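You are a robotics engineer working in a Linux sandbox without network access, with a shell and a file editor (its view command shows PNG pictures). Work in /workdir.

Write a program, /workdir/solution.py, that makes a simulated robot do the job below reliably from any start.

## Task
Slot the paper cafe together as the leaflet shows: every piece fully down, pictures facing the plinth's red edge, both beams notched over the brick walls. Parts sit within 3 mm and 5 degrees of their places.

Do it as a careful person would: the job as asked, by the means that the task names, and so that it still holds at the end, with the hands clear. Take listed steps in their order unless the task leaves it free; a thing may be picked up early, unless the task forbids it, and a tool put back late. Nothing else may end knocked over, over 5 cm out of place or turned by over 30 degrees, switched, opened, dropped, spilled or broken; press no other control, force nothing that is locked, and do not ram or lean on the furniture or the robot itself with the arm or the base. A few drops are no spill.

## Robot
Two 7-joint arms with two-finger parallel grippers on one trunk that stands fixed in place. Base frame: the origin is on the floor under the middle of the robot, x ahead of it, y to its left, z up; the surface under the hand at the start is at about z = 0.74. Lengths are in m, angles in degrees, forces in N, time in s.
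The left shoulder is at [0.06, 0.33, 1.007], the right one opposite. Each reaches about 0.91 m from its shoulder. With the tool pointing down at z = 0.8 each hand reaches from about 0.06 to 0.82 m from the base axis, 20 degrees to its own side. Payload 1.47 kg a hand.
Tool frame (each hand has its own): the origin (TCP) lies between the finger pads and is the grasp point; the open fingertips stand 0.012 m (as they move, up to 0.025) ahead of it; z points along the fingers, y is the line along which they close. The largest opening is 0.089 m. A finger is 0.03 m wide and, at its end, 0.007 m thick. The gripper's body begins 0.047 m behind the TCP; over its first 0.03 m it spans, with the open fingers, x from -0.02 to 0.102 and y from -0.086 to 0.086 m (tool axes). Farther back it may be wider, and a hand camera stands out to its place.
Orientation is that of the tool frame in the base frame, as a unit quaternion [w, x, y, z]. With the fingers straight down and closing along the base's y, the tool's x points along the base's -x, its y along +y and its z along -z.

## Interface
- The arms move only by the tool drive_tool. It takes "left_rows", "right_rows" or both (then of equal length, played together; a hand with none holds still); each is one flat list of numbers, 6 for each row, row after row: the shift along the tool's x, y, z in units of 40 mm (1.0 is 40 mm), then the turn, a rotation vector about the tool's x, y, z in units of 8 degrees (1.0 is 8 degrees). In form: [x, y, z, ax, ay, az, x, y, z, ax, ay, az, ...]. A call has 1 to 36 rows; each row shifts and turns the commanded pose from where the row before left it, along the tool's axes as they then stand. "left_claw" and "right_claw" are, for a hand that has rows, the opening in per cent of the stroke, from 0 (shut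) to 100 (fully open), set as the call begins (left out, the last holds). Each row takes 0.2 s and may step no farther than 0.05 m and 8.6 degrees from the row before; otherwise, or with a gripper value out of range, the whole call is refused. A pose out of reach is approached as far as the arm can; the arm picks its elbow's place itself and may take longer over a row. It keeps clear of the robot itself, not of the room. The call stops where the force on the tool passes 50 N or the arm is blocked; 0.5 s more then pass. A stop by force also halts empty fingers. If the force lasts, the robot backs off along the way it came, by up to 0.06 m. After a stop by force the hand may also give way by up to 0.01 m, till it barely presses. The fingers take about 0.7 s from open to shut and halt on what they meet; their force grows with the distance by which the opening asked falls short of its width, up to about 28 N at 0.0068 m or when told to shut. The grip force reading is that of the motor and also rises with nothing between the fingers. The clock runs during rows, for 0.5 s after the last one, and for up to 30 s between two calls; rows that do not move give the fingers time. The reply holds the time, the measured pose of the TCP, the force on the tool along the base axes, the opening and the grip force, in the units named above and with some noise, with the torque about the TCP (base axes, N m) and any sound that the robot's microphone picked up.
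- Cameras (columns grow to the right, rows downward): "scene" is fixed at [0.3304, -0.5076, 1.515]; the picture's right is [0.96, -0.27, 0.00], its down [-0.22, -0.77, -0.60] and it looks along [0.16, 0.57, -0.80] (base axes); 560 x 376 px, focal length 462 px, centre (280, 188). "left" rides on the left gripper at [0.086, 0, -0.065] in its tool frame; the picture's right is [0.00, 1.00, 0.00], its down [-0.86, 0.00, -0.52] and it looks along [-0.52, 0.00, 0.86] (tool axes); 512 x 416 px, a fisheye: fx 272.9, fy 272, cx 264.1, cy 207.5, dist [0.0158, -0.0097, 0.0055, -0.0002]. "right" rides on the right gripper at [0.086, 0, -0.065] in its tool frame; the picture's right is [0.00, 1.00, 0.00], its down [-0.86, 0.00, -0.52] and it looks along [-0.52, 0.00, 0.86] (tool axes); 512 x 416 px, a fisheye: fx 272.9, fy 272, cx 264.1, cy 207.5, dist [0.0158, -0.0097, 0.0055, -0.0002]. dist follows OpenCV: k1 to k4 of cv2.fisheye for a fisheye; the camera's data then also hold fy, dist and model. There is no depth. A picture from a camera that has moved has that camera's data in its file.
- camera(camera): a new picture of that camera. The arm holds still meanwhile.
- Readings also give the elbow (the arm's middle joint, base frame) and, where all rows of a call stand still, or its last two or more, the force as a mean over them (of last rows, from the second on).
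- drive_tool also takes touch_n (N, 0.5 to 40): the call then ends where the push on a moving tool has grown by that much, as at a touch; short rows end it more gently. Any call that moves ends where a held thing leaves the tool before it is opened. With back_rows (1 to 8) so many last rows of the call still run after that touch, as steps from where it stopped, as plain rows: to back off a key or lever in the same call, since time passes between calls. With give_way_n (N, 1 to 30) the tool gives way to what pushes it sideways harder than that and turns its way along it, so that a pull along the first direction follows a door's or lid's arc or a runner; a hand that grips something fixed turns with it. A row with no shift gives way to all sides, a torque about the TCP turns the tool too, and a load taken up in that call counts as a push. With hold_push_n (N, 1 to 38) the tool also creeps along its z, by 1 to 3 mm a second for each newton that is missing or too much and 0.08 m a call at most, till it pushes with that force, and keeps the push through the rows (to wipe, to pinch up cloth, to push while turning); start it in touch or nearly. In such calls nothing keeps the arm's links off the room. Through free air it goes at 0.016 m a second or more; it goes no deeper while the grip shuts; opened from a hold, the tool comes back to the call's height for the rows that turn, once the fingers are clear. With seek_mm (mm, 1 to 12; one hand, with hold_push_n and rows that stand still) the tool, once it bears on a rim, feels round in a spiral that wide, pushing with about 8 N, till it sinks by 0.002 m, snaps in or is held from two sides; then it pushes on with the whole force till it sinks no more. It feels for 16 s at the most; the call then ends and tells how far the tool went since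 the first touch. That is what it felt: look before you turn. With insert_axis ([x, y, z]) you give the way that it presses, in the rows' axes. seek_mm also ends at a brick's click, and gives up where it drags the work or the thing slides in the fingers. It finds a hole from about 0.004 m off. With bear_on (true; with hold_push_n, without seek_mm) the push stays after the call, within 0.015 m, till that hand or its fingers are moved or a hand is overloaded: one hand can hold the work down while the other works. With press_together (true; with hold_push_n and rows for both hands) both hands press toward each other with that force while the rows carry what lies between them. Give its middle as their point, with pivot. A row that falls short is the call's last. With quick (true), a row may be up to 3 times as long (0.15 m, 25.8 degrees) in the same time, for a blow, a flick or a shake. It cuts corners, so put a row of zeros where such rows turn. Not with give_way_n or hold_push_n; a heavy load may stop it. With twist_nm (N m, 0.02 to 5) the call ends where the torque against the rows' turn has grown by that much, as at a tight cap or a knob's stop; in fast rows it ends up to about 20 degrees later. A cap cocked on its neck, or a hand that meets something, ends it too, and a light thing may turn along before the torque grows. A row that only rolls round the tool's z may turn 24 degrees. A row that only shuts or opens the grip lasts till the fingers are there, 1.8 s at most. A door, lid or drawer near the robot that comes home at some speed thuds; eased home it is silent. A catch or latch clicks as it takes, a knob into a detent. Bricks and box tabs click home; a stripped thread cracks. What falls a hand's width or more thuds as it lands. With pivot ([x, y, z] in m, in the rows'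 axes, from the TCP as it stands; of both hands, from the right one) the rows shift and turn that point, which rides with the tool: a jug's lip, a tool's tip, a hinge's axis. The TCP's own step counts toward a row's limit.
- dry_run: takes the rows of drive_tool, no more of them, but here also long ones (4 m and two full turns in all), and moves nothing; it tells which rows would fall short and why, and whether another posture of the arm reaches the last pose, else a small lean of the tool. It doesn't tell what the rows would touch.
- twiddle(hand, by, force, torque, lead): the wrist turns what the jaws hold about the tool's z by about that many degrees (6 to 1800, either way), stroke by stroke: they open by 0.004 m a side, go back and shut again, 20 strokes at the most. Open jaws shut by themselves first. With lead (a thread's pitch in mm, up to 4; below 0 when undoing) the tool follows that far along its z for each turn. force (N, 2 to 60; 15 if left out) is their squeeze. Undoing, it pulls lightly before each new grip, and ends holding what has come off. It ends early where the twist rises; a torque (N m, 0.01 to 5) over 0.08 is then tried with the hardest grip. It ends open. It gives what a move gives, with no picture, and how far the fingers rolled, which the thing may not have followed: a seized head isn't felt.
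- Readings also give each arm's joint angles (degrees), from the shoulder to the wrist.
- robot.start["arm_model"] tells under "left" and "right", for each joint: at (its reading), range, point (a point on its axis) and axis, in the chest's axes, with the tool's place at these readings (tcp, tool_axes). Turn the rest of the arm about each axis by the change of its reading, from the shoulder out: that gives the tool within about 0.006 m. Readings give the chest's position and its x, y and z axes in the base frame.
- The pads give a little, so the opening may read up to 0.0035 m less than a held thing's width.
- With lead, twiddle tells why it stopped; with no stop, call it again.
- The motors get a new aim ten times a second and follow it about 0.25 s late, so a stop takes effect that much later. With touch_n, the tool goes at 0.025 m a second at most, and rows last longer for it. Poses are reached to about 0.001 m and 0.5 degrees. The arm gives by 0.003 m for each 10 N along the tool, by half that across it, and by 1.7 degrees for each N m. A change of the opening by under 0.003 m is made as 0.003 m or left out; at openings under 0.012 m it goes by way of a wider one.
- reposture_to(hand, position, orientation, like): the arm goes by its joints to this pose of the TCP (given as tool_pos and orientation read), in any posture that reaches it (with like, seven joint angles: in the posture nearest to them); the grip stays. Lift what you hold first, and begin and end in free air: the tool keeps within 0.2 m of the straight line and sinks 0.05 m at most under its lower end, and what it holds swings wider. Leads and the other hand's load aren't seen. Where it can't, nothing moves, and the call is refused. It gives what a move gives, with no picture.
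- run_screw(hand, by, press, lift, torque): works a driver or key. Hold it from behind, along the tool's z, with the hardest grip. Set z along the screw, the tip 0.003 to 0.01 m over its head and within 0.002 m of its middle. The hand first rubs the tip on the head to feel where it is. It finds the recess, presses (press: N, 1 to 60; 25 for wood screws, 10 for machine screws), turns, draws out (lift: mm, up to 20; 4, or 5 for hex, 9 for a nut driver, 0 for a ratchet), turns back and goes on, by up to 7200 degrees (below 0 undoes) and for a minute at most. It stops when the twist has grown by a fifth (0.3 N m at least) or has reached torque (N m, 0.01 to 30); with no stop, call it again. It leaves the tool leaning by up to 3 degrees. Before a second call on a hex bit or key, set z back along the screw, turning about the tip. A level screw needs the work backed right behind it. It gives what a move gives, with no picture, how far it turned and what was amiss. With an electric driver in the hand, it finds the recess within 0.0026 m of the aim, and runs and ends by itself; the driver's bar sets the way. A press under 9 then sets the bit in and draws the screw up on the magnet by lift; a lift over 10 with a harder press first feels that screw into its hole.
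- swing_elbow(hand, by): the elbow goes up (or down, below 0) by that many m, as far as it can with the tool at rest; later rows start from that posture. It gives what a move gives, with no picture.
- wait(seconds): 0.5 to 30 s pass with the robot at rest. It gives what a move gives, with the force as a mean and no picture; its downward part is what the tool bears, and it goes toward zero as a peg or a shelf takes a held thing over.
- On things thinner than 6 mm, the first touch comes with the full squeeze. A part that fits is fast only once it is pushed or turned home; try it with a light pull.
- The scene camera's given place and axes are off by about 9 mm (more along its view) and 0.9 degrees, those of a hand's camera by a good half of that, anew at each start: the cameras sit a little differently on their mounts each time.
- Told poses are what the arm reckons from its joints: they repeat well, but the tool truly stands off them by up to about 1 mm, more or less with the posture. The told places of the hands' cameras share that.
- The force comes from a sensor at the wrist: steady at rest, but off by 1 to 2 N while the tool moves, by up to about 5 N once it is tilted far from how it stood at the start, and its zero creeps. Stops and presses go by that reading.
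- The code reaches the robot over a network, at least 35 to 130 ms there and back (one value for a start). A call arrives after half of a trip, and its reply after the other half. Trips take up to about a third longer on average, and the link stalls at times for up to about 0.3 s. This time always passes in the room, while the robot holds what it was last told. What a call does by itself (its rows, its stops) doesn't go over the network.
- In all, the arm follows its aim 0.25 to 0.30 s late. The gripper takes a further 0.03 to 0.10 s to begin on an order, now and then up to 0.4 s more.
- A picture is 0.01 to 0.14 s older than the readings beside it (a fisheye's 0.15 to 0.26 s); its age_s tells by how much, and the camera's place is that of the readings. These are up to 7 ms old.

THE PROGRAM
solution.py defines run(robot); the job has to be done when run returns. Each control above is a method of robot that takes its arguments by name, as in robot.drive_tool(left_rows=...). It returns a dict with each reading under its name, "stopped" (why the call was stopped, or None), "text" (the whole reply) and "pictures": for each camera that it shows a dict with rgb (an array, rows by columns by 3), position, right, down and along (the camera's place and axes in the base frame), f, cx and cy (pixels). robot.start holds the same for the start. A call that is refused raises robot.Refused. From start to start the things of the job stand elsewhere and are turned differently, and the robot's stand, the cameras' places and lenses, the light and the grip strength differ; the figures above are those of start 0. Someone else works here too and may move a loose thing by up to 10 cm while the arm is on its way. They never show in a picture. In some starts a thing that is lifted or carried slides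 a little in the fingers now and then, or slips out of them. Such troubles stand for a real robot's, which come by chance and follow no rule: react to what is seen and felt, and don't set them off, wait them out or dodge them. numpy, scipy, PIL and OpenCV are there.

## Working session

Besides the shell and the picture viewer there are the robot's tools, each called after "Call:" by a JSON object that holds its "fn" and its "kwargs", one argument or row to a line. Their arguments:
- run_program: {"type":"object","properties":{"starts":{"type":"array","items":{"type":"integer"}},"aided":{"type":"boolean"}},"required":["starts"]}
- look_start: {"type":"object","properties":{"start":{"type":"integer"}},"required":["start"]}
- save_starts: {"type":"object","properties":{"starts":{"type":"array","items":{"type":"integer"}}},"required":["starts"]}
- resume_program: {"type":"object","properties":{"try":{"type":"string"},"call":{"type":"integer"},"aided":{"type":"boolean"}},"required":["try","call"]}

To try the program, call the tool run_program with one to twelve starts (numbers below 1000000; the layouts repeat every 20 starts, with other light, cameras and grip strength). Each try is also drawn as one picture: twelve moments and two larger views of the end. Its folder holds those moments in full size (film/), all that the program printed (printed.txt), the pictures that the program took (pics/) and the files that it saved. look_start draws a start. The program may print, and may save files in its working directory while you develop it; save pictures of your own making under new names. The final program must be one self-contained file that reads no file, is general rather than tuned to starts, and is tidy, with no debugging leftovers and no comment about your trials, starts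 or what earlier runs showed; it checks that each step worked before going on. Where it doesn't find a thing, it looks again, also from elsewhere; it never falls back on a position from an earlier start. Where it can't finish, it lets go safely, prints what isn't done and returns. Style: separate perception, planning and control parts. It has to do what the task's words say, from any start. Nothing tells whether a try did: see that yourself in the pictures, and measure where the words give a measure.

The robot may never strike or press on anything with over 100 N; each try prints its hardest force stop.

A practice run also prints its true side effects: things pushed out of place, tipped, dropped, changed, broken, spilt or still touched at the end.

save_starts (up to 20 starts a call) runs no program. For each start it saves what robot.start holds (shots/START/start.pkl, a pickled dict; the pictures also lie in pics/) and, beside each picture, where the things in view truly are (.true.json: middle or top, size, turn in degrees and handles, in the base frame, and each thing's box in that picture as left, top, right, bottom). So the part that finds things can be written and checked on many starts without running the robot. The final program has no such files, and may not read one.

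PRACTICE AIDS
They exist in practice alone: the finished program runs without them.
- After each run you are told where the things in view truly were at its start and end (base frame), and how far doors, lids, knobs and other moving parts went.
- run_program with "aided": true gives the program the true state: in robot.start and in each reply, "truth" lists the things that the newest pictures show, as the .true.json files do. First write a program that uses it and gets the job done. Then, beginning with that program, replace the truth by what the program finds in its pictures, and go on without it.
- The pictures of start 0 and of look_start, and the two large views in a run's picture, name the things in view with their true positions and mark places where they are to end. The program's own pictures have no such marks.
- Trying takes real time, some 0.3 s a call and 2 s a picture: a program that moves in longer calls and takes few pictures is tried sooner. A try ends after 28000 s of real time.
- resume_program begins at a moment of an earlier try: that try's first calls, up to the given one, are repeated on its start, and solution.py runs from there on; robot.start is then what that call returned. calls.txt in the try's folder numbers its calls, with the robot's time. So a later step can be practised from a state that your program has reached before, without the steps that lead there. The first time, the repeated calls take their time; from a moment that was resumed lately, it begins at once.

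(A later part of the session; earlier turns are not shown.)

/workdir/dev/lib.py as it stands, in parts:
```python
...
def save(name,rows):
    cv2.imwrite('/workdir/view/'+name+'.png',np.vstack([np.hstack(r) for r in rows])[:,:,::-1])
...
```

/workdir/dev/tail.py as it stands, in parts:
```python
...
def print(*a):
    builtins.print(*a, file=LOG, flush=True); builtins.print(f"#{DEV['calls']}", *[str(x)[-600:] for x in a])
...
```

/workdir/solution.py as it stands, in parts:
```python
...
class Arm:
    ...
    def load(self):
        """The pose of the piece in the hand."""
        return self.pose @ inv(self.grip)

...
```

View /workdir/dev/v.png

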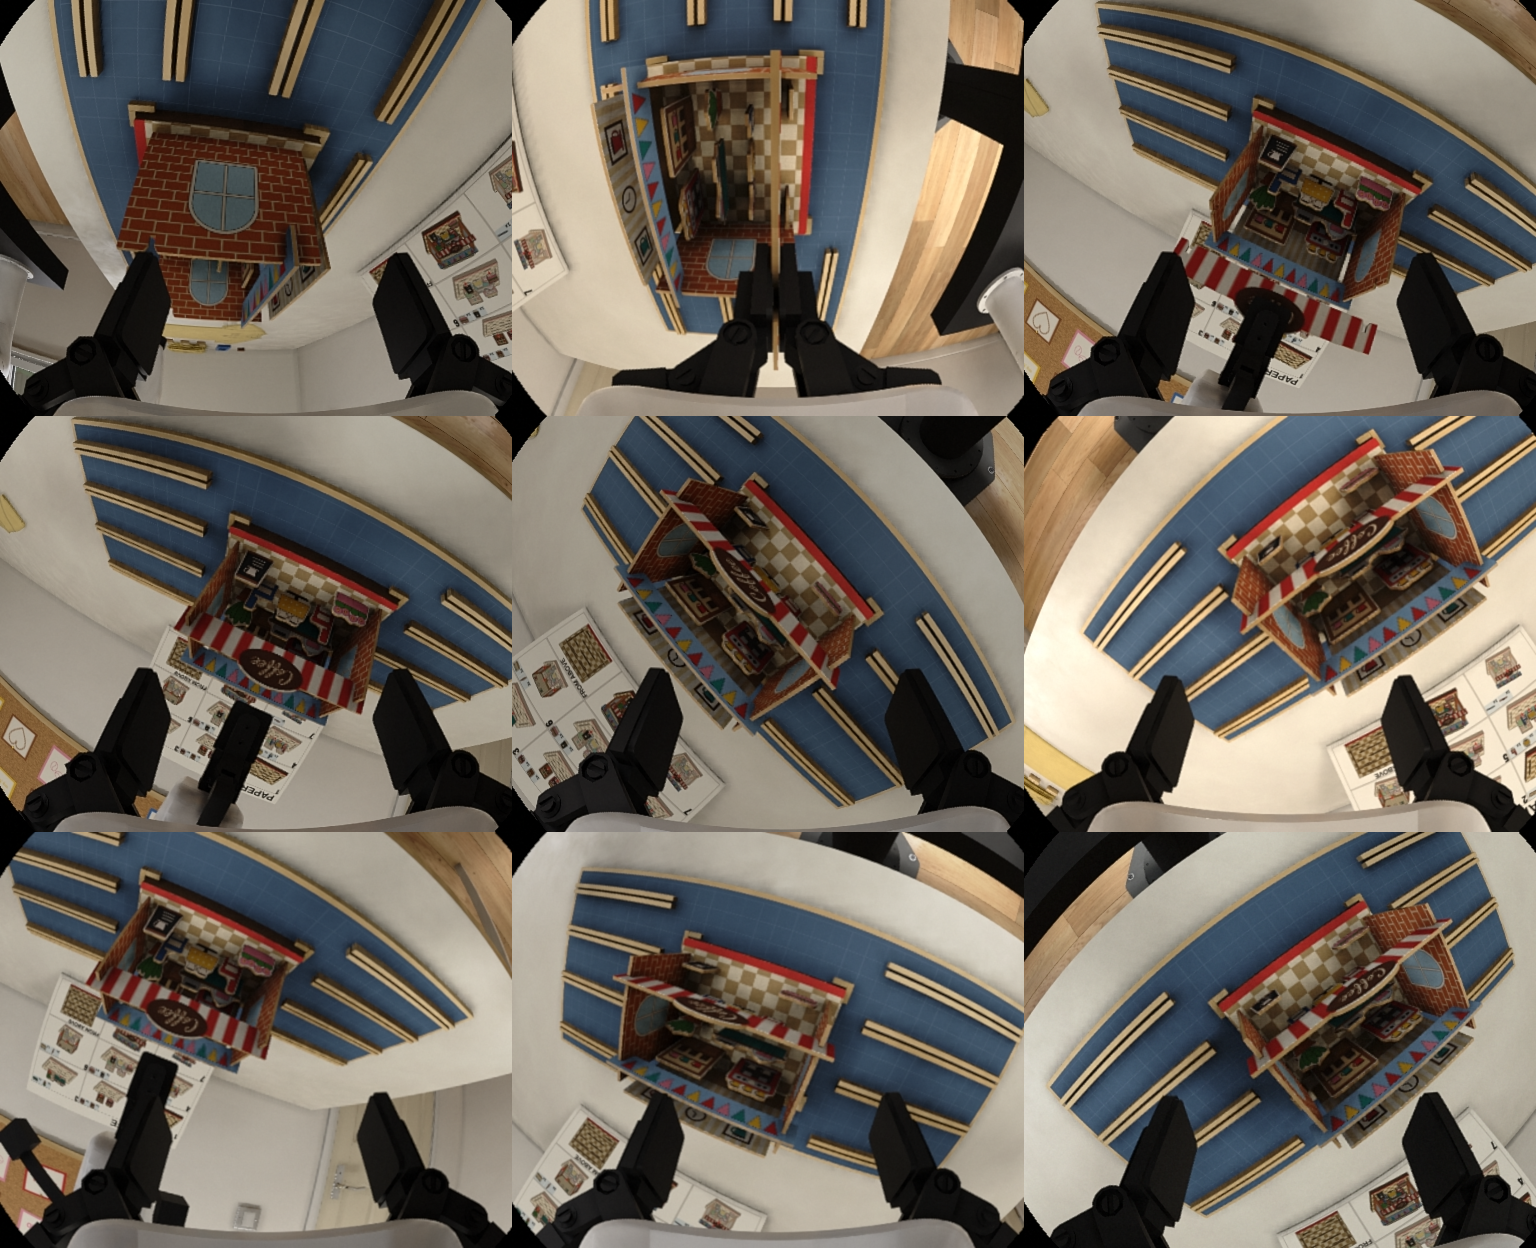

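```bash
cd /workdir; python3 -c "
from PIL import Image
fs=[('runs/036_start68/pics/590_right.png',(130,120,350,300)),('runs/036_start69/pics/483_right.png',(220,150,440,330)),('runs/036_start68/pics/584_left.png',(80,140,300,320)),('runs/036_start69/pics/477_left.png',(90,170,310,350))]
W=Image.new('RGB',(660*2,540*2))
for i,(f,b) in enumerate(fs):
    W.paste(Image.open(f).crop(b).resize((660,540),Image.LANCZOS).point(lambda v:min(255,int(255*(v/255)**0.7))),(660*(i%2),540*(i//2)))
W.save('dev/v.png')
"; grep -n "both_sides" solution.py; ls shots | head -50 | tr '\n' ' '; python3 - <<'E'
import json,glob
for d in sorted(glob.glob('/workdir/shots/*'),key=lambda s:int(s.split('/')[-1]))[:20]:
    for f in glob.glob(d+'/pics/*scene*.true.json'):
        t=json.load(open(f))
        t=t if isinstance(t,list) else t.get('things',t)
        print(d.split('/')[-1],[(x['name'][:6],round(x.get('turn',x.get('turn_deg',0)))) for x in t if 'cutout' in x['name'] or 'plinth' in x['name']])
E
```

```text
186:    def __init__(self, tab, outline, shapes, both_sides=False):
187:        self.tab, self.both_sides = tab, both_sides
215:        printed = (abs(points[:, 2]) if self.both_sides else points[:, 2]) > THICKNESS / 2 - 0.01
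230:        back = front if self.both_sides else np.broadcast_to(KRAFT, front.shape)
318:        self.seats = [seat, seat @ spin(y=180)] if art.both_sides else [seat]
1563:    normals = [pose[:3, 2], -pose[:3, 2]] if art.both_sides else [pose[:3, 2]]
0 1 10 11 12 13 14 15 16 17 18 19 2 3 4 5 6 7 8 9 0 [('espres', 0), ('dresse', 0), ('counte', 0), ('pot pl', 0), ('red ch', 0), ('round ', 0), ('blue c', 0), ('flower', 0), ('chalkb', 0), ('stripe', 0), ('brick ', 0), ('brick ', 0), ('buntin', 0), ('awning', 0), ('cheque', 0)]
1 [('espres', 0), ('dresse', 0), ('counte', 0), ('pot pl', 0), ('red ch', 0), ('round ', 0), ('blue c', 0), ('flower', 0), ('chalkb', 0), ('stripe', 0), ('brick ', 0), ('brick ', 0), ('buntin', 0), ('awning', 0), ('cheque', 0)]
2 [('espres', 0), ('dresse', 0), ('counte', 0), ('pot pl', 0), ('red ch', 0), ('round ', 0), ('blue c', 0), ('flower', 0), ('chalkb', 0), ('stripe', 0), ('brick ', 0), ('brick ', 0), ('buntin', 0), ('awning', 0), ('cheque', 0)]
3 [('espres', 0), ('dresse', 0), ('counte', 0), ('pot pl', 0), ('red ch', 0), ('round ', 0), ('blue c', 0), ('flower', 0), ('chalkb', 0), ('stripe', 0), ('brick ', 0), ('brick ', 0), ('buntin', 0), ('awning', 0), ('cheque', 0)]
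4 [('espres', 0), ('dresse', 0), ('counte', 0), ('pot pl', 0), ('red ch', 0), ('round ', 0), ('blue c', 0), ('flower', 0), ('chalkb', 0), ('stripe', 0), ('brick ', 0), ('brick ', 0), ('buntin', 0), ('awning', 0), ('cheque', 0)]
5 [('espres', 0), ('dresse', 0), ('counte', 0), ('pot pl', 0), ('red ch', 0), ('round ', 0), ('blue c', 0), ('flower', 0), ('chalkb', 0), ('stripe', 0), ('brick ', 0), ('brick ', 0), ('buntin', 0), ('awning', 0), ('cheque', 0)]
6 [('espres', 0), ('dresse', 0), ('counte', 0), ('pot pl', 0), ('red ch', 0), ('round ', 0), ('blue c', 0), ('flower', 0), ('chalkb', 0), ('stripe', 0), ('brick ', 0), ('brick ', 0), ('buntin', 0), ('awning', 0), ('cheque', 0)]
7 [('espres', 0), ('dresse', 0), ('counte', 0), ('pot pl', 0), ('red ch', 0), ('round ', 0), ('blue c', 0), ('flower', 0), ('chalkb', 0), ('stripe', 0), ('brick ', 0), ('brick ', 0), ('buntin', 0), ('awning', 0), ('cheque', 0)]
8 [('espres', 0), ('dresse', 0), ('counte', 0), ('pot pl', 0), ('red ch', 0), ('round ', 0), ('blue c', 0), ('flower', 0), ('chalkb', 0), ('stripe', 0), ('brick ', 0), ('brick ', 0), ('buntin', 0), ('awning', 0), ('cheque', 0)]
9 [('espres', 0), ('dresse', 0), ('counte', 0), ('pot pl', 0), ('red ch', 0), ('round ', 0), ('blue c', 0), ('flower', 0), ('chalkb', 0), ('stripe', 0), ('brick ', 0), ('brick ', 0), ('buntin', 0), ('awning', 0), ('cheque', 0)]
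10 [('espres', 0), ('dresse', 0), ('counte', 0), ('pot pl', 0), ('red ch', 0), ('round ', 0), ('blue c', 0), ('flower', 0), ('chalkb', 0), ('stripe', 0), ('brick ', 0), ('brick ', 0), ('buntin', 0), ('awning', 0), ('cheque', 0)]
11 [('espres', 0), ('dresse', 0), ('counte', 0), ('pot pl', 0), ('red ch', 0), ('round ', 0), ('blue c', 0), ('flower', 0), ('chalkb', 0), ('stripe', 0), ('brick ', 0), ('brick ', 0), ('buntin', 0), ('awning', 0), ('cheque', 0)]
12 [('espres', 0), ('dresse', 0), ('counte', 0), ('pot pl', 0), ('red ch', 0), ('round ', 0), ('blue c', 0), ('flower', 0), ('chalkb', 0), ('stripe', 0), ('brick ', 0), ('brick ', 0), ('buntin', 0), ('awning', 0), ('cheque', 0)]
13 [('espres', 0), ('dresse', 0), ('counte', 0), ('pot pl', 0), ('red ch', 0), ('round ', 0), ('blue c', 0), ('flower', 0), ('chalkb', 0), ('stripe', 0), ('brick ', 0), ('brick ', 0), ('buntin', 0), ('awning', 0), ('cheque', 0)]
14 [('espres', 0), ('dresse', 0), ('counte', 0), ('pot pl', 0), ('red ch', 0), ('round ', 0), ('blue c', 0), ('flower', 0), ('chalkb', 0), ('stripe', 0), ('brick ', 0), ('brick ', 0), ('buntin', 0), ('awning', 0), ('cheque', 0)]
15 [('espres', 0), ('dresse', 0), ('counte', 0), ('pot pl', 0), ('red ch', 0), ('round ', 0), ('blue c', 0), ('flower', 0), ('chalkb', 0), ('stripe', 0), ('brick ', 0), ('brick ', 0), ('buntin', 0), ('awning', 0), ('cheque', 0)]
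16 [('espres', 0), ('dresse', 0), ('counte', 0), ('pot pl', 0), ('red ch', 0), ('round ', 0), ('blue c', 0), ('flower', 0), ('chalkb', 0), ('stripe', 0), ('brick ', 0), ('brick ', 0), ('buntin', 0), ('awning', 0), ('cheque', 0)]
17 [('espres', 0), ('dresse', 0), ('counte', 0), ('pot pl', 0), ('red ch', 0), ('round ', 0), ('blue c', 0), ('flower', 0), ('chalkb', 0), ('stripe', 0), ('brick ', 0), ('brick ', 0), ('buntin', 0), ('awning', 0), ('cheque', 0)]
18 [('espres', 0), ('dresse', 0), ('counte', 0), ('pot pl', 0), ('red ch', 0), ('round ', 0), ('blue c', 0), ('flower', 0), ('chalkb', 0), ('stripe', 0), ('brick ', 0), ('brick ', 0), ('buntin', 0), ('awning', 0), ('cheque', 0)]
19 [('espres', 0), ('dresse', 0), ('counte', 0), ('pot pl', 0), ('red ch', 0), ('round ', 0), ('blue c', 0), ('flower', 0), ('chalkb', 0), ('stripe', 0), ('brick ', 0), ('brick ', 0), ('buntin', 0), ('awning', 0), ('cheque', 0)]
```

View /workdir/dev/v.png

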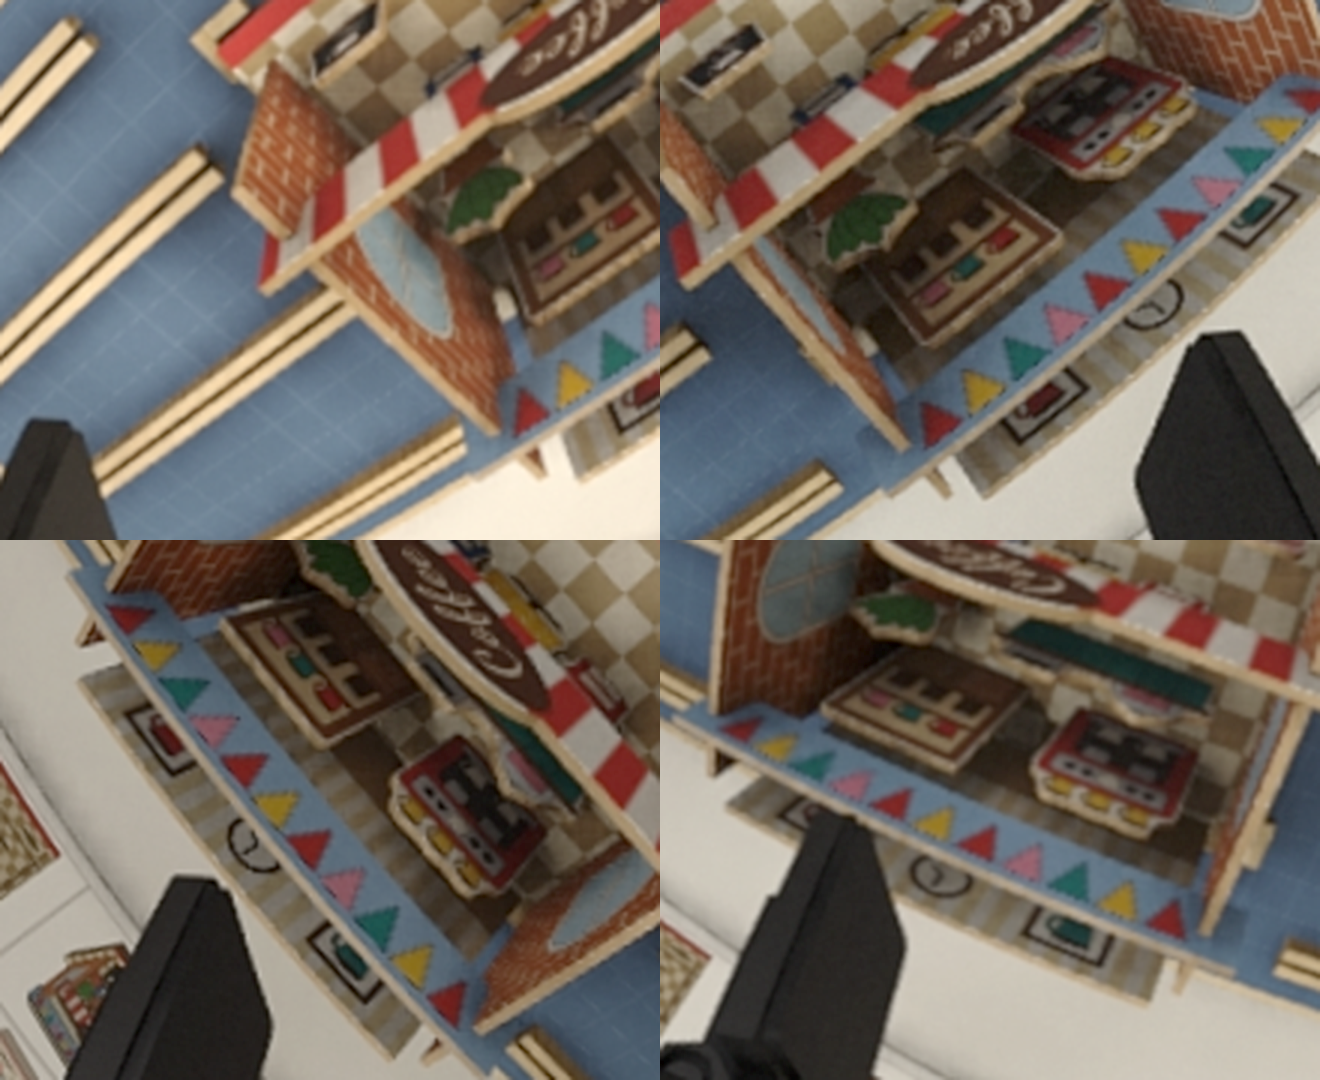

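Call:
{"fn": "run_program", "kwargs": {
  "starts": [74,75,76,77,78,79]
}}

```text
start 74: the program ran to its end; ended at 916 s after 483 calls; force stops 0; side effects: none; picture: runs/037_start74/film.png
truly, at the start (base frame, m): espresso machine cutout middle [0.55, -0.215, 0.787], turned -90.0 degrees; dresser cutout middle [0.55, -0.305, 0.79], turned -90.0 degrees; counter cutout middle [0.55, 0.215, 0.781], turned -90.0 degrees; pot plant cutout middle [0.55, 0.12, 0.783], turned -90.0 degrees; red chair cutout middle [0.475, -0.205, 0.778], turned -90.0 degrees; round table cutout middle [0.475, 0.25, 0.776], turned -90.0 degrees; blue chair cutout middle [0.475, 0.12, 0.778], turned -90.0 degrees; flower box cutout middle [0.475, -0.31, 0.771], turned -90.0 degrees; chalkboard cutout middle [0.475, 0.182, 0.775], turned -90.0 degrees; striped wall cutout middle [0.647, -0.04, 0.807], turned -90.0 degrees; brick wall cutout middle [0.64, 0.182, 0.807], turned -90.0 degrees; brick wall cutout middle [0.64, -0.262, 0.807], turned -90.0 degrees; bunting beam cutout middle [0.41, 0.182, 0.764], turned -90.0 degrees; awning beam cutout middle [0.41, -0.262, 0.77], turned -90.0 degrees; chequered plinth middle [0.52, -0.04, 0.759], turned -90.0 degrees; blue project board middle [0.525, -0.04, 0.751], turned -90.0 degrees
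truly, at the end (base frame, m): espresso machine cutout middle [0.558, -0.004, 0.792], turned -90.0 degrees; dresser cutout middle [0.558, -0.074, 0.795], turned -90.0 degrees; counter cutout middle [0.531, -0.02, 0.785], turned -90.0 degrees; pot plant cutout middle [0.531, -0.092, 0.788], turned -90.0 degrees; red chair cutout middle [0.503, -0.008, 0.783], turned -90.0 degrees; round table cutout middle [0.503, -0.042, 0.78], turned -90.0 degrees; blue chair cutout middle [0.503, -0.077, 0.783], turned -90.0 degrees; flower box cutout middle [0.47, 0.01, 0.776], turned -90.0 degrees; chalkboard cutout middle [0.47, -0.094, 0.78], turned -90.0 degrees; striped wall cutout middle [0.588, -0.039, 0.811], turned -90.0 degrees; brick wall cutout middle [0.522, 0.04, 0.811], turned 0.0 degrees; brick wall cutout middle [0.522, -0.12, 0.811], turned -180.0 degrees; bunting beam cutout middle [0.562, -0.04, 0.86], turned -90.0 degrees; awning beam cutout middle [0.482, -0.04, 0.866], turned -90.0 degrees
counter: it slipped out of the fingers
The cafe is built.

start 75: the program ran to its end; ended at 752 s after 426 calls; force stops 0; side effects: none; picture: runs/037_start75/film.png
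truly, at the start (base frame, m): espresso machine cutout middle [0.55, -0.165, 0.787], turned -90.0 degrees; dresser cutout middle [0.55, -0.255, 0.79], turned -90.0 degrees; counter cutout middle [0.55, 0.265, 0.781], turned -90.0 degrees; pot plant cutout middle [0.55, 0.17, 0.783], turned -90.0 degrees; red chair cutout middle [0.475, -0.155, 0.778], turned -90.0 degrees; round table cutout middle [0.475, 0.3, 0.776], turned -90.0 degrees; blue chair cutout middle [0.475, 0.17, 0.778], turned -90.0 degrees; flower box cutout middle [0.475, -0.26, 0.771], turned -90.0 degrees; chalkboard cutout middle [0.475, 0.232, 0.775], turned -90.0 degrees; striped wall cutout middle [0.647, 0.01, 0.807], turned -90.0 degrees; brick wall cutout middle [0.64, 0.232, 0.807], turned -90.0 degrees; brick wall cutout middle [0.64, -0.212, 0.807], turned -90.0 degrees; bunting beam cutout middle [0.41, 0.232, 0.764], turned -90.0 degrees; awning beam cutout middle [0.41, -0.212, 0.77], turned -90.0 degrees; chequered plinth middle [0.52, 0.01, 0.759], turned -90.0 degrees; blue project board middle [0.525, 0.01, 0.751], turned -90.0 degrees
truly, at the end (base frame, m): espresso machine cutout middle [0.558, 0.046, 0.792], turned -90.0 degrees; dresser cutout middle [0.558, -0.024, 0.795], turned -90.0 degrees; counter cutout middle [0.531, 0.03, 0.785], turned -90.0 degrees; pot plant cutout middle [0.531, -0.042, 0.788], turned -90.0 degrees; red chair cutout middle [0.503, 0.042, 0.783], turned -90.0 degrees; round table cutout middle [0.503, 0.008, 0.78], turned -90.0 degrees; blue chair cutout middle [0.503, -0.027, 0.783], turned -90.0 degrees; flower box cutout middle [0.47, 0.06, 0.776], turned -90.0 degrees; chalkboard cutout middle [0.47, -0.044, 0.78], turned -90.0 degrees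; striped wall cutout middle [0.588, 0.009, 0.811], turned -90.0 degrees; brick wall cutout middle [0.523, 0.09, 0.811], turned 0.0 degrees; brick wall cutout middle [0.522, -0.07, 0.811], turned 180.0 degrees; bunting beam cutout middle [0.562, 0.009, 0.86], turned -90.0 degrees; awning beam cutout middle [0.482, 0.01, 0.866], turned -90.0 degrees
The cafe is built.

start 76: the program ran to its end; ended at 793 s after 427 calls; force stops 0; side effects: none; picture: runs/037_start76/film.png
truly, at the start (base frame, m): espresso machine cutout middle [0.5, -0.115, 0.787], turned -90.0 degrees; dresser cutout middle [0.5, -0.205, 0.79], turned -90.0 degrees; counter cutout middle [0.5, 0.315, 0.781], turned -90.0 degrees; pot plant cutout middle [0.5, 0.22, 0.783], turned -90.0 degrees; red chair cutout middle [0.425, -0.105, 0.778], turned -90.0 degrees; round table cutout middle [0.425, 0.35, 0.776], turned -90.0 degrees; blue chair cutout middle [0.425, 0.22, 0.778], turned -90.0 degrees; flower box cutout middle [0.425, -0.21, 0.771], turned -90.0 degrees; chalkboard cutout middle [0.425, 0.282, 0.775], turned -90.0 degrees; striped wall cutout middle [0.597, 0.06, 0.807], turned -90.0 degrees; brick wall cutout middle [0.59, 0.282, 0.807], turned -90.0 degrees; brick wall cutout middle [0.59, -0.162, 0.807], turned -90.0 degrees; bunting beam cutout middle [0.36, 0.282, 0.764], turned -90.0 degrees; awning beam cutout middle [0.36, -0.162, 0.77], turned -90.0 degrees; chequered plinth middle [0.47, 0.06, 0.759], turned -90.0 degrees; blue project board middle [0.475, 0.06, 0.751], turned -90.0 degrees
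truly, at the end (base frame, m): espresso machine cutout middle [0.508, 0.095, 0.792], turned -90.0 degrees; dresser cutout middle [0.505, 0.026, 0.795], turned -90.0 degrees; counter cutout middle [0.479, 0.079, 0.785], turned -90.0 degrees; pot plant cutout middle [0.479, 0.008, 0.788], turned -90.0 degrees; red chair cutout middle [0.451, 0.092, 0.783], turned -90.0 degrees; round table cutout middle [0.451, 0.058, 0.78], turned -90.0 degrees; blue chair cutout middle [0.451, 0.023, 0.783], turned -90.0 degrees; flower box cutout middle [0.419, 0.11, 0.776], turned -90.0 degrees; chalkboard cutout middle [0.418, 0.006, 0.78], turned -90.0 degrees; striped wall cutout middle [0.537, 0.06, 0.811], turned -90.0 degrees; brick wall cutout middle [0.471, 0.14, 0.811], turned 180.0 degrees; brick wall cutout middle [0.47, -0.02, 0.811], turned 0.0 degrees; bunting beam cutout middle [0.51, 0.06, 0.86], turned -90.0 degrees; awning beam cutout middle [0.431, 0.06, 0.866], turned -90.0 degrees; chequered plinth middle [0.47, 0.06, 0.759], turned -90.0 degrees
The cafe is built.

start 77: the program ran to its end; ended at 854 s after 461 calls; force stops 0; side effects: none; picture: runs/037_start77/film.png
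truly, at the start (base frame, m): espresso machine cutout middle [0.45, -0.215, 0.787], turned -90.0 degrees; dresser cutout middle [0.45, -0.305, 0.79], turned -90.0 degrees; counter cutout middle [0.45, 0.215, 0.781], turned -90.0 degrees; pot plant cutout middle [0.45, 0.12, 0.783], turned -90.0 degrees; red chair cutout middle [0.375, -0.205, 0.778], turned -90.0 degrees; round table cutout middle [0.375, 0.25, 0.776], turned -90.0 degrees; blue chair cutout middle [0.375, 0.12, 0.778], turned -90.0 degrees; flower box cutout middle [0.375, -0.31, 0.771], turned -90.0 degrees; chalkboard cutout middle [0.375, 0.182, 0.775], turned -90.0 degrees; striped wall cutout middle [0.547, -0.04, 0.807], turned -90.0 degrees; brick wall cutout middle [0.54, 0.182, 0.807], turned -90.0 degrees; brick wall cutout middle [0.54, -0.262, 0.807], turned -90.0 degrees; bunting beam cutout middle [0.31, 0.182, 0.764], turned -90.0 degrees; awning beam cutout middle [0.31, -0.262, 0.77], turned -90.0 degrees; chequered plinth middle [0.42, -0.04, 0.759], turned -90.0 degrees; blue project board middle [0.425, -0.04, 0.751], turned -90.0 degrees
truly, at the end (base frame, m): espresso machine cutout middle [0.457, -0.004, 0.792], turned -90.0 degrees; dresser cutout middle [0.457, -0.074, 0.795], turned -90.0 degrees; counter cutout middle [0.43, -0.02, 0.785], turned -90.0 degrees; pot plant cutout middle [0.43, -0.092, 0.788], turned -90.0 degrees; red chair cutout middle [0.402, -0.008, 0.783], turned -90.0 degrees; round table cutout middle [0.402, -0.042, 0.78], turned -90.0 degrees; blue chair cutout middle [0.402, -0.077, 0.783], turned -90.0 degrees; flower box cutout middle [0.37, 0.01, 0.776], turned -90.0 degrees; chalkboard cutout middle [0.369, -0.094, 0.78], turned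 -90.0 degrees; striped wall cutout middle [0.485, -0.04, 0.811], turned -90.0 degrees; brick wall cutout middle [0.422, 0.04, 0.811], turned 180.0 degrees; brick wall cutout middle [0.422, -0.12, 0.811], turned 180.0 degrees; bunting beam cutout middle [0.462, -0.04, 0.86], turned -90.0 degrees; awning beam cutout middle [0.382, -0.04, 0.866], turned -90.0 degrees; chequered plinth middle [0.421, -0.04, 0.759], turned -90.0 degrees
The cafe is built.

start 78: the program ran to its end; ended at 753 s after 420 calls; force stops 0; side effects: none; picture: runs/037_start78/film.png
truly, at the start (base frame, m): espresso machine cutout middle [0.55, -0.115, 0.787], turned -90.0 degrees; dresser cutout middle [0.55, -0.205, 0.79], turned -90.0 degrees; counter cutout middle [0.55, 0.315, 0.781], turned -90.0 degrees; pot plant cutout middle [0.55, 0.22, 0.783], turned -90.0 degrees; red chair cutout middle [0.475, -0.105, 0.778], turned -90.0 degrees; round table cutout middle [0.475, 0.35, 0.776], turned -90.0 degrees; blue chair cutout middle [0.475, 0.22, 0.778], turned -90.0 degrees; flower box cutout middle [0.475, -0.21, 0.771], turned -90.0 degrees; chalkboard cutout middle [0.475, 0.282, 0.775], turned -90.0 degrees; striped wall cutout middle [0.647, 0.06, 0.807], turned -90.0 degrees; brick wall cutout middle [0.64, 0.282, 0.807], turned -90.0 degrees; brick wall cutout middle [0.64, -0.162, 0.807], turned -90.0 degrees; bunting beam cutout middle [0.41, 0.282, 0.764], turned -90.0 degrees; awning beam cutout middle [0.41, -0.162, 0.77], turned -90.0 degrees; chequered plinth middle [0.52, 0.06, 0.759], turned -90.0 degrees; blue project board middle [0.525, 0.06, 0.751], turned -90.0 degrees
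truly, at the end (base frame, m): espresso machine cutout middle [0.56, 0.095, 0.792], turned -90.0 degrees; dresser cutout middle [0.559, 0.025, 0.795], turned -90.0 degrees; counter cutout middle [0.532, 0.08, 0.785], turned -90.0 degrees; pot plant cutout middle [0.532, 0.008, 0.788], turned -90.0 degrees; red chair cutout middle [0.504, 0.092, 0.783], turned -90.0 degrees; round table cutout middle [0.503, 0.057, 0.78], turned -90.0 degrees; flower box cutout middle [0.471, 0.109, 0.776], turned -90.0 degrees; chalkboard cutout middle [0.471, 0.005, 0.78], turned -90.0 degrees; striped wall cutout middle [0.587, 0.059, 0.811], turned -90.0 degrees; brick wall cutout middle [0.523, 0.139, 0.811], turned -180.0 degrees; brick wall cutout middle [0.522, -0.021, 0.811], turned -180.0 degrees; bunting beam cutout middle [0.562, 0.059, 0.86], turned -90.0 degrees; awning beam cutout middle [0.482, 0.059, 0.866], turned -90.0 degrees
The cafe is built.

start 79: the program ran to its end; ended at 910 s after 478 calls; force stops 0; side effects: none; picture: runs/037_start79/film.png
truly, at the start (base frame, m): espresso machine cutout middle [0.6, -0.315, 0.787], turned -90.0 degrees; dresser cutout middle [0.6, -0.405, 0.79], turned -90.0 degrees; counter cutout middle [0.6, 0.115, 0.781], turned -90.0 degrees; pot plant cutout middle [0.6, 0.02, 0.783], turned -90.0 degrees; red chair cutout middle [0.525, -0.305, 0.778], turned -90.0 degrees; round table cutout middle [0.525, 0.15, 0.776], turned -90.0 degrees; blue chair cutout middle [0.525, 0.02, 0.778], turned -90.0 degrees; flower box cutout middle [0.525, -0.41, 0.771], turned -90.0 degrees; chalkboard cutout middle [0.525, 0.082, 0.775], turned -90.0 degrees; striped wall cutout middle [0.697, -0.14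, 0.807], turned -90.0 degrees; brick wall cutout middle [0.69, 0.082, 0.807], turned -90.0 degrees; brick wall cutout middle [0.69, -0.362, 0.807], turned -90.0 degrees; bunting beam cutout middle [0.46, 0.082, 0.764], turned -90.0 degrees; awning beam cutout middle [0.46, -0.362, 0.77], turned -90.0 degrees; chequered plinth middle [0.57, -0.14, 0.759], turned -90.0 degrees; blue project board middle [0.575, -0.14, 0.751], turned -90.0 degrees
truly, at the end (base frame, m): espresso machine cutout middle [0.611, -0.104, 0.792], turned -90.0 degrees; dresser cutout middle [0.609, -0.174, 0.795], turned -90.0 degrees; counter cutout middle [0.582, -0.12, 0.785], turned -90.0 degrees; pot plant cutout middle [0.582, -0.192, 0.788], turned -90.0 degrees; red chair cutout middle [0.554, -0.108, 0.783], turned -90.0 degrees; round table cutout middle [0.554, -0.142, 0.78], turned -90.0 degrees; blue chair cutout middle [0.554, -0.177, 0.783], turned -90.0 degrees; flower box cutout middle [0.522, -0.09, 0.776], turned -90.0 degrees; chalkboard cutout middle [0.521, -0.194, 0.78], turned -90.0 degrees; striped wall cutout middle [0.64, -0.14, 0.811], turned -90.0 degrees; brick wall cutout middle [0.573, -0.06, 0.811], turned 0.0 degrees; brick wall cutout middle [0.573, -0.22, 0.811], turned 0.0 degrees; bunting beam cutout middle [0.613, -0.14, 0.86], turned -90.0 degrees; awning beam cutout middle [0.533, -0.14, 0.866], turned -90.0 degrees; chequered plinth middle [0.573, -0.14, 0.759], turned -90.0 degrees
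striped wall: it does not go in
The cafe is built.
```

```bash
cd /workdir; python3 -c "
from PIL import Image
import glob
a=sorted(glob.glob('runs/037_start78/pics/*.png'))[-4:]
print(a)
W=Image.new('RGB',(768*2,624*2))
for i,f in enumerate(a):
    W.paste(Image.open(f).resize((768,624),Image.LANCZOS).point(lambda v:min(255,int(255*(v/255)**0.7))),(768*(i%2),624*(i//2)))
W.save('dev/v.png')
"; wc -l src/*; ls dev | tr '\n' ' '
```

```text
['runs/037_start78/pics/450_left.png', 'runs/037_start78/pics/457_left.png', 'runs/037_start78/pics/462_left.png', 'runs/037_start78/pics/468_right.png']
   135 src/1_geometry.py
   245 src/2_kit.py
   389 src/3_perception.py
   520 src/4_planning.py
   257 src/5_control.py
   539 src/6_job.py
  2085 total
a1.py a2.py b1.py b2.py base.py brief.sh cal.py drop1.py e1.py e2.py e3.py e4.py e5.py e6.py ed.py ex1.py ex2.py ex3.py ex4.py ex5.py final_031.py final_034.py final_036.py g1.py g2.py g3.py g4.py g5.py g6.py g7.py k1.py lib.py log.sh mk.sh p1.py p2.py p3.py p4.py p5.py p_.py pokes.py pokes2.py pokes3.py proto.py q1.py resume.py s0.py s1.py sim.log sim.py sim_big.out stat1.py stat2.py sv.py t1.py t2.py t3.py t4.py t5.py t6.py t7.py t8.py t9.py tail.py u1.py v.png v1.py v2.py v3.py v4.py v5.py w1.py w10.py w11.py w12.py w2.py w3.py w4.py w5.py w6.py w7.py w8.py w9.py whole.py x_cfg.py x_drop.py x_limit.py x_probe.py x_release.py x_resume.py 
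```

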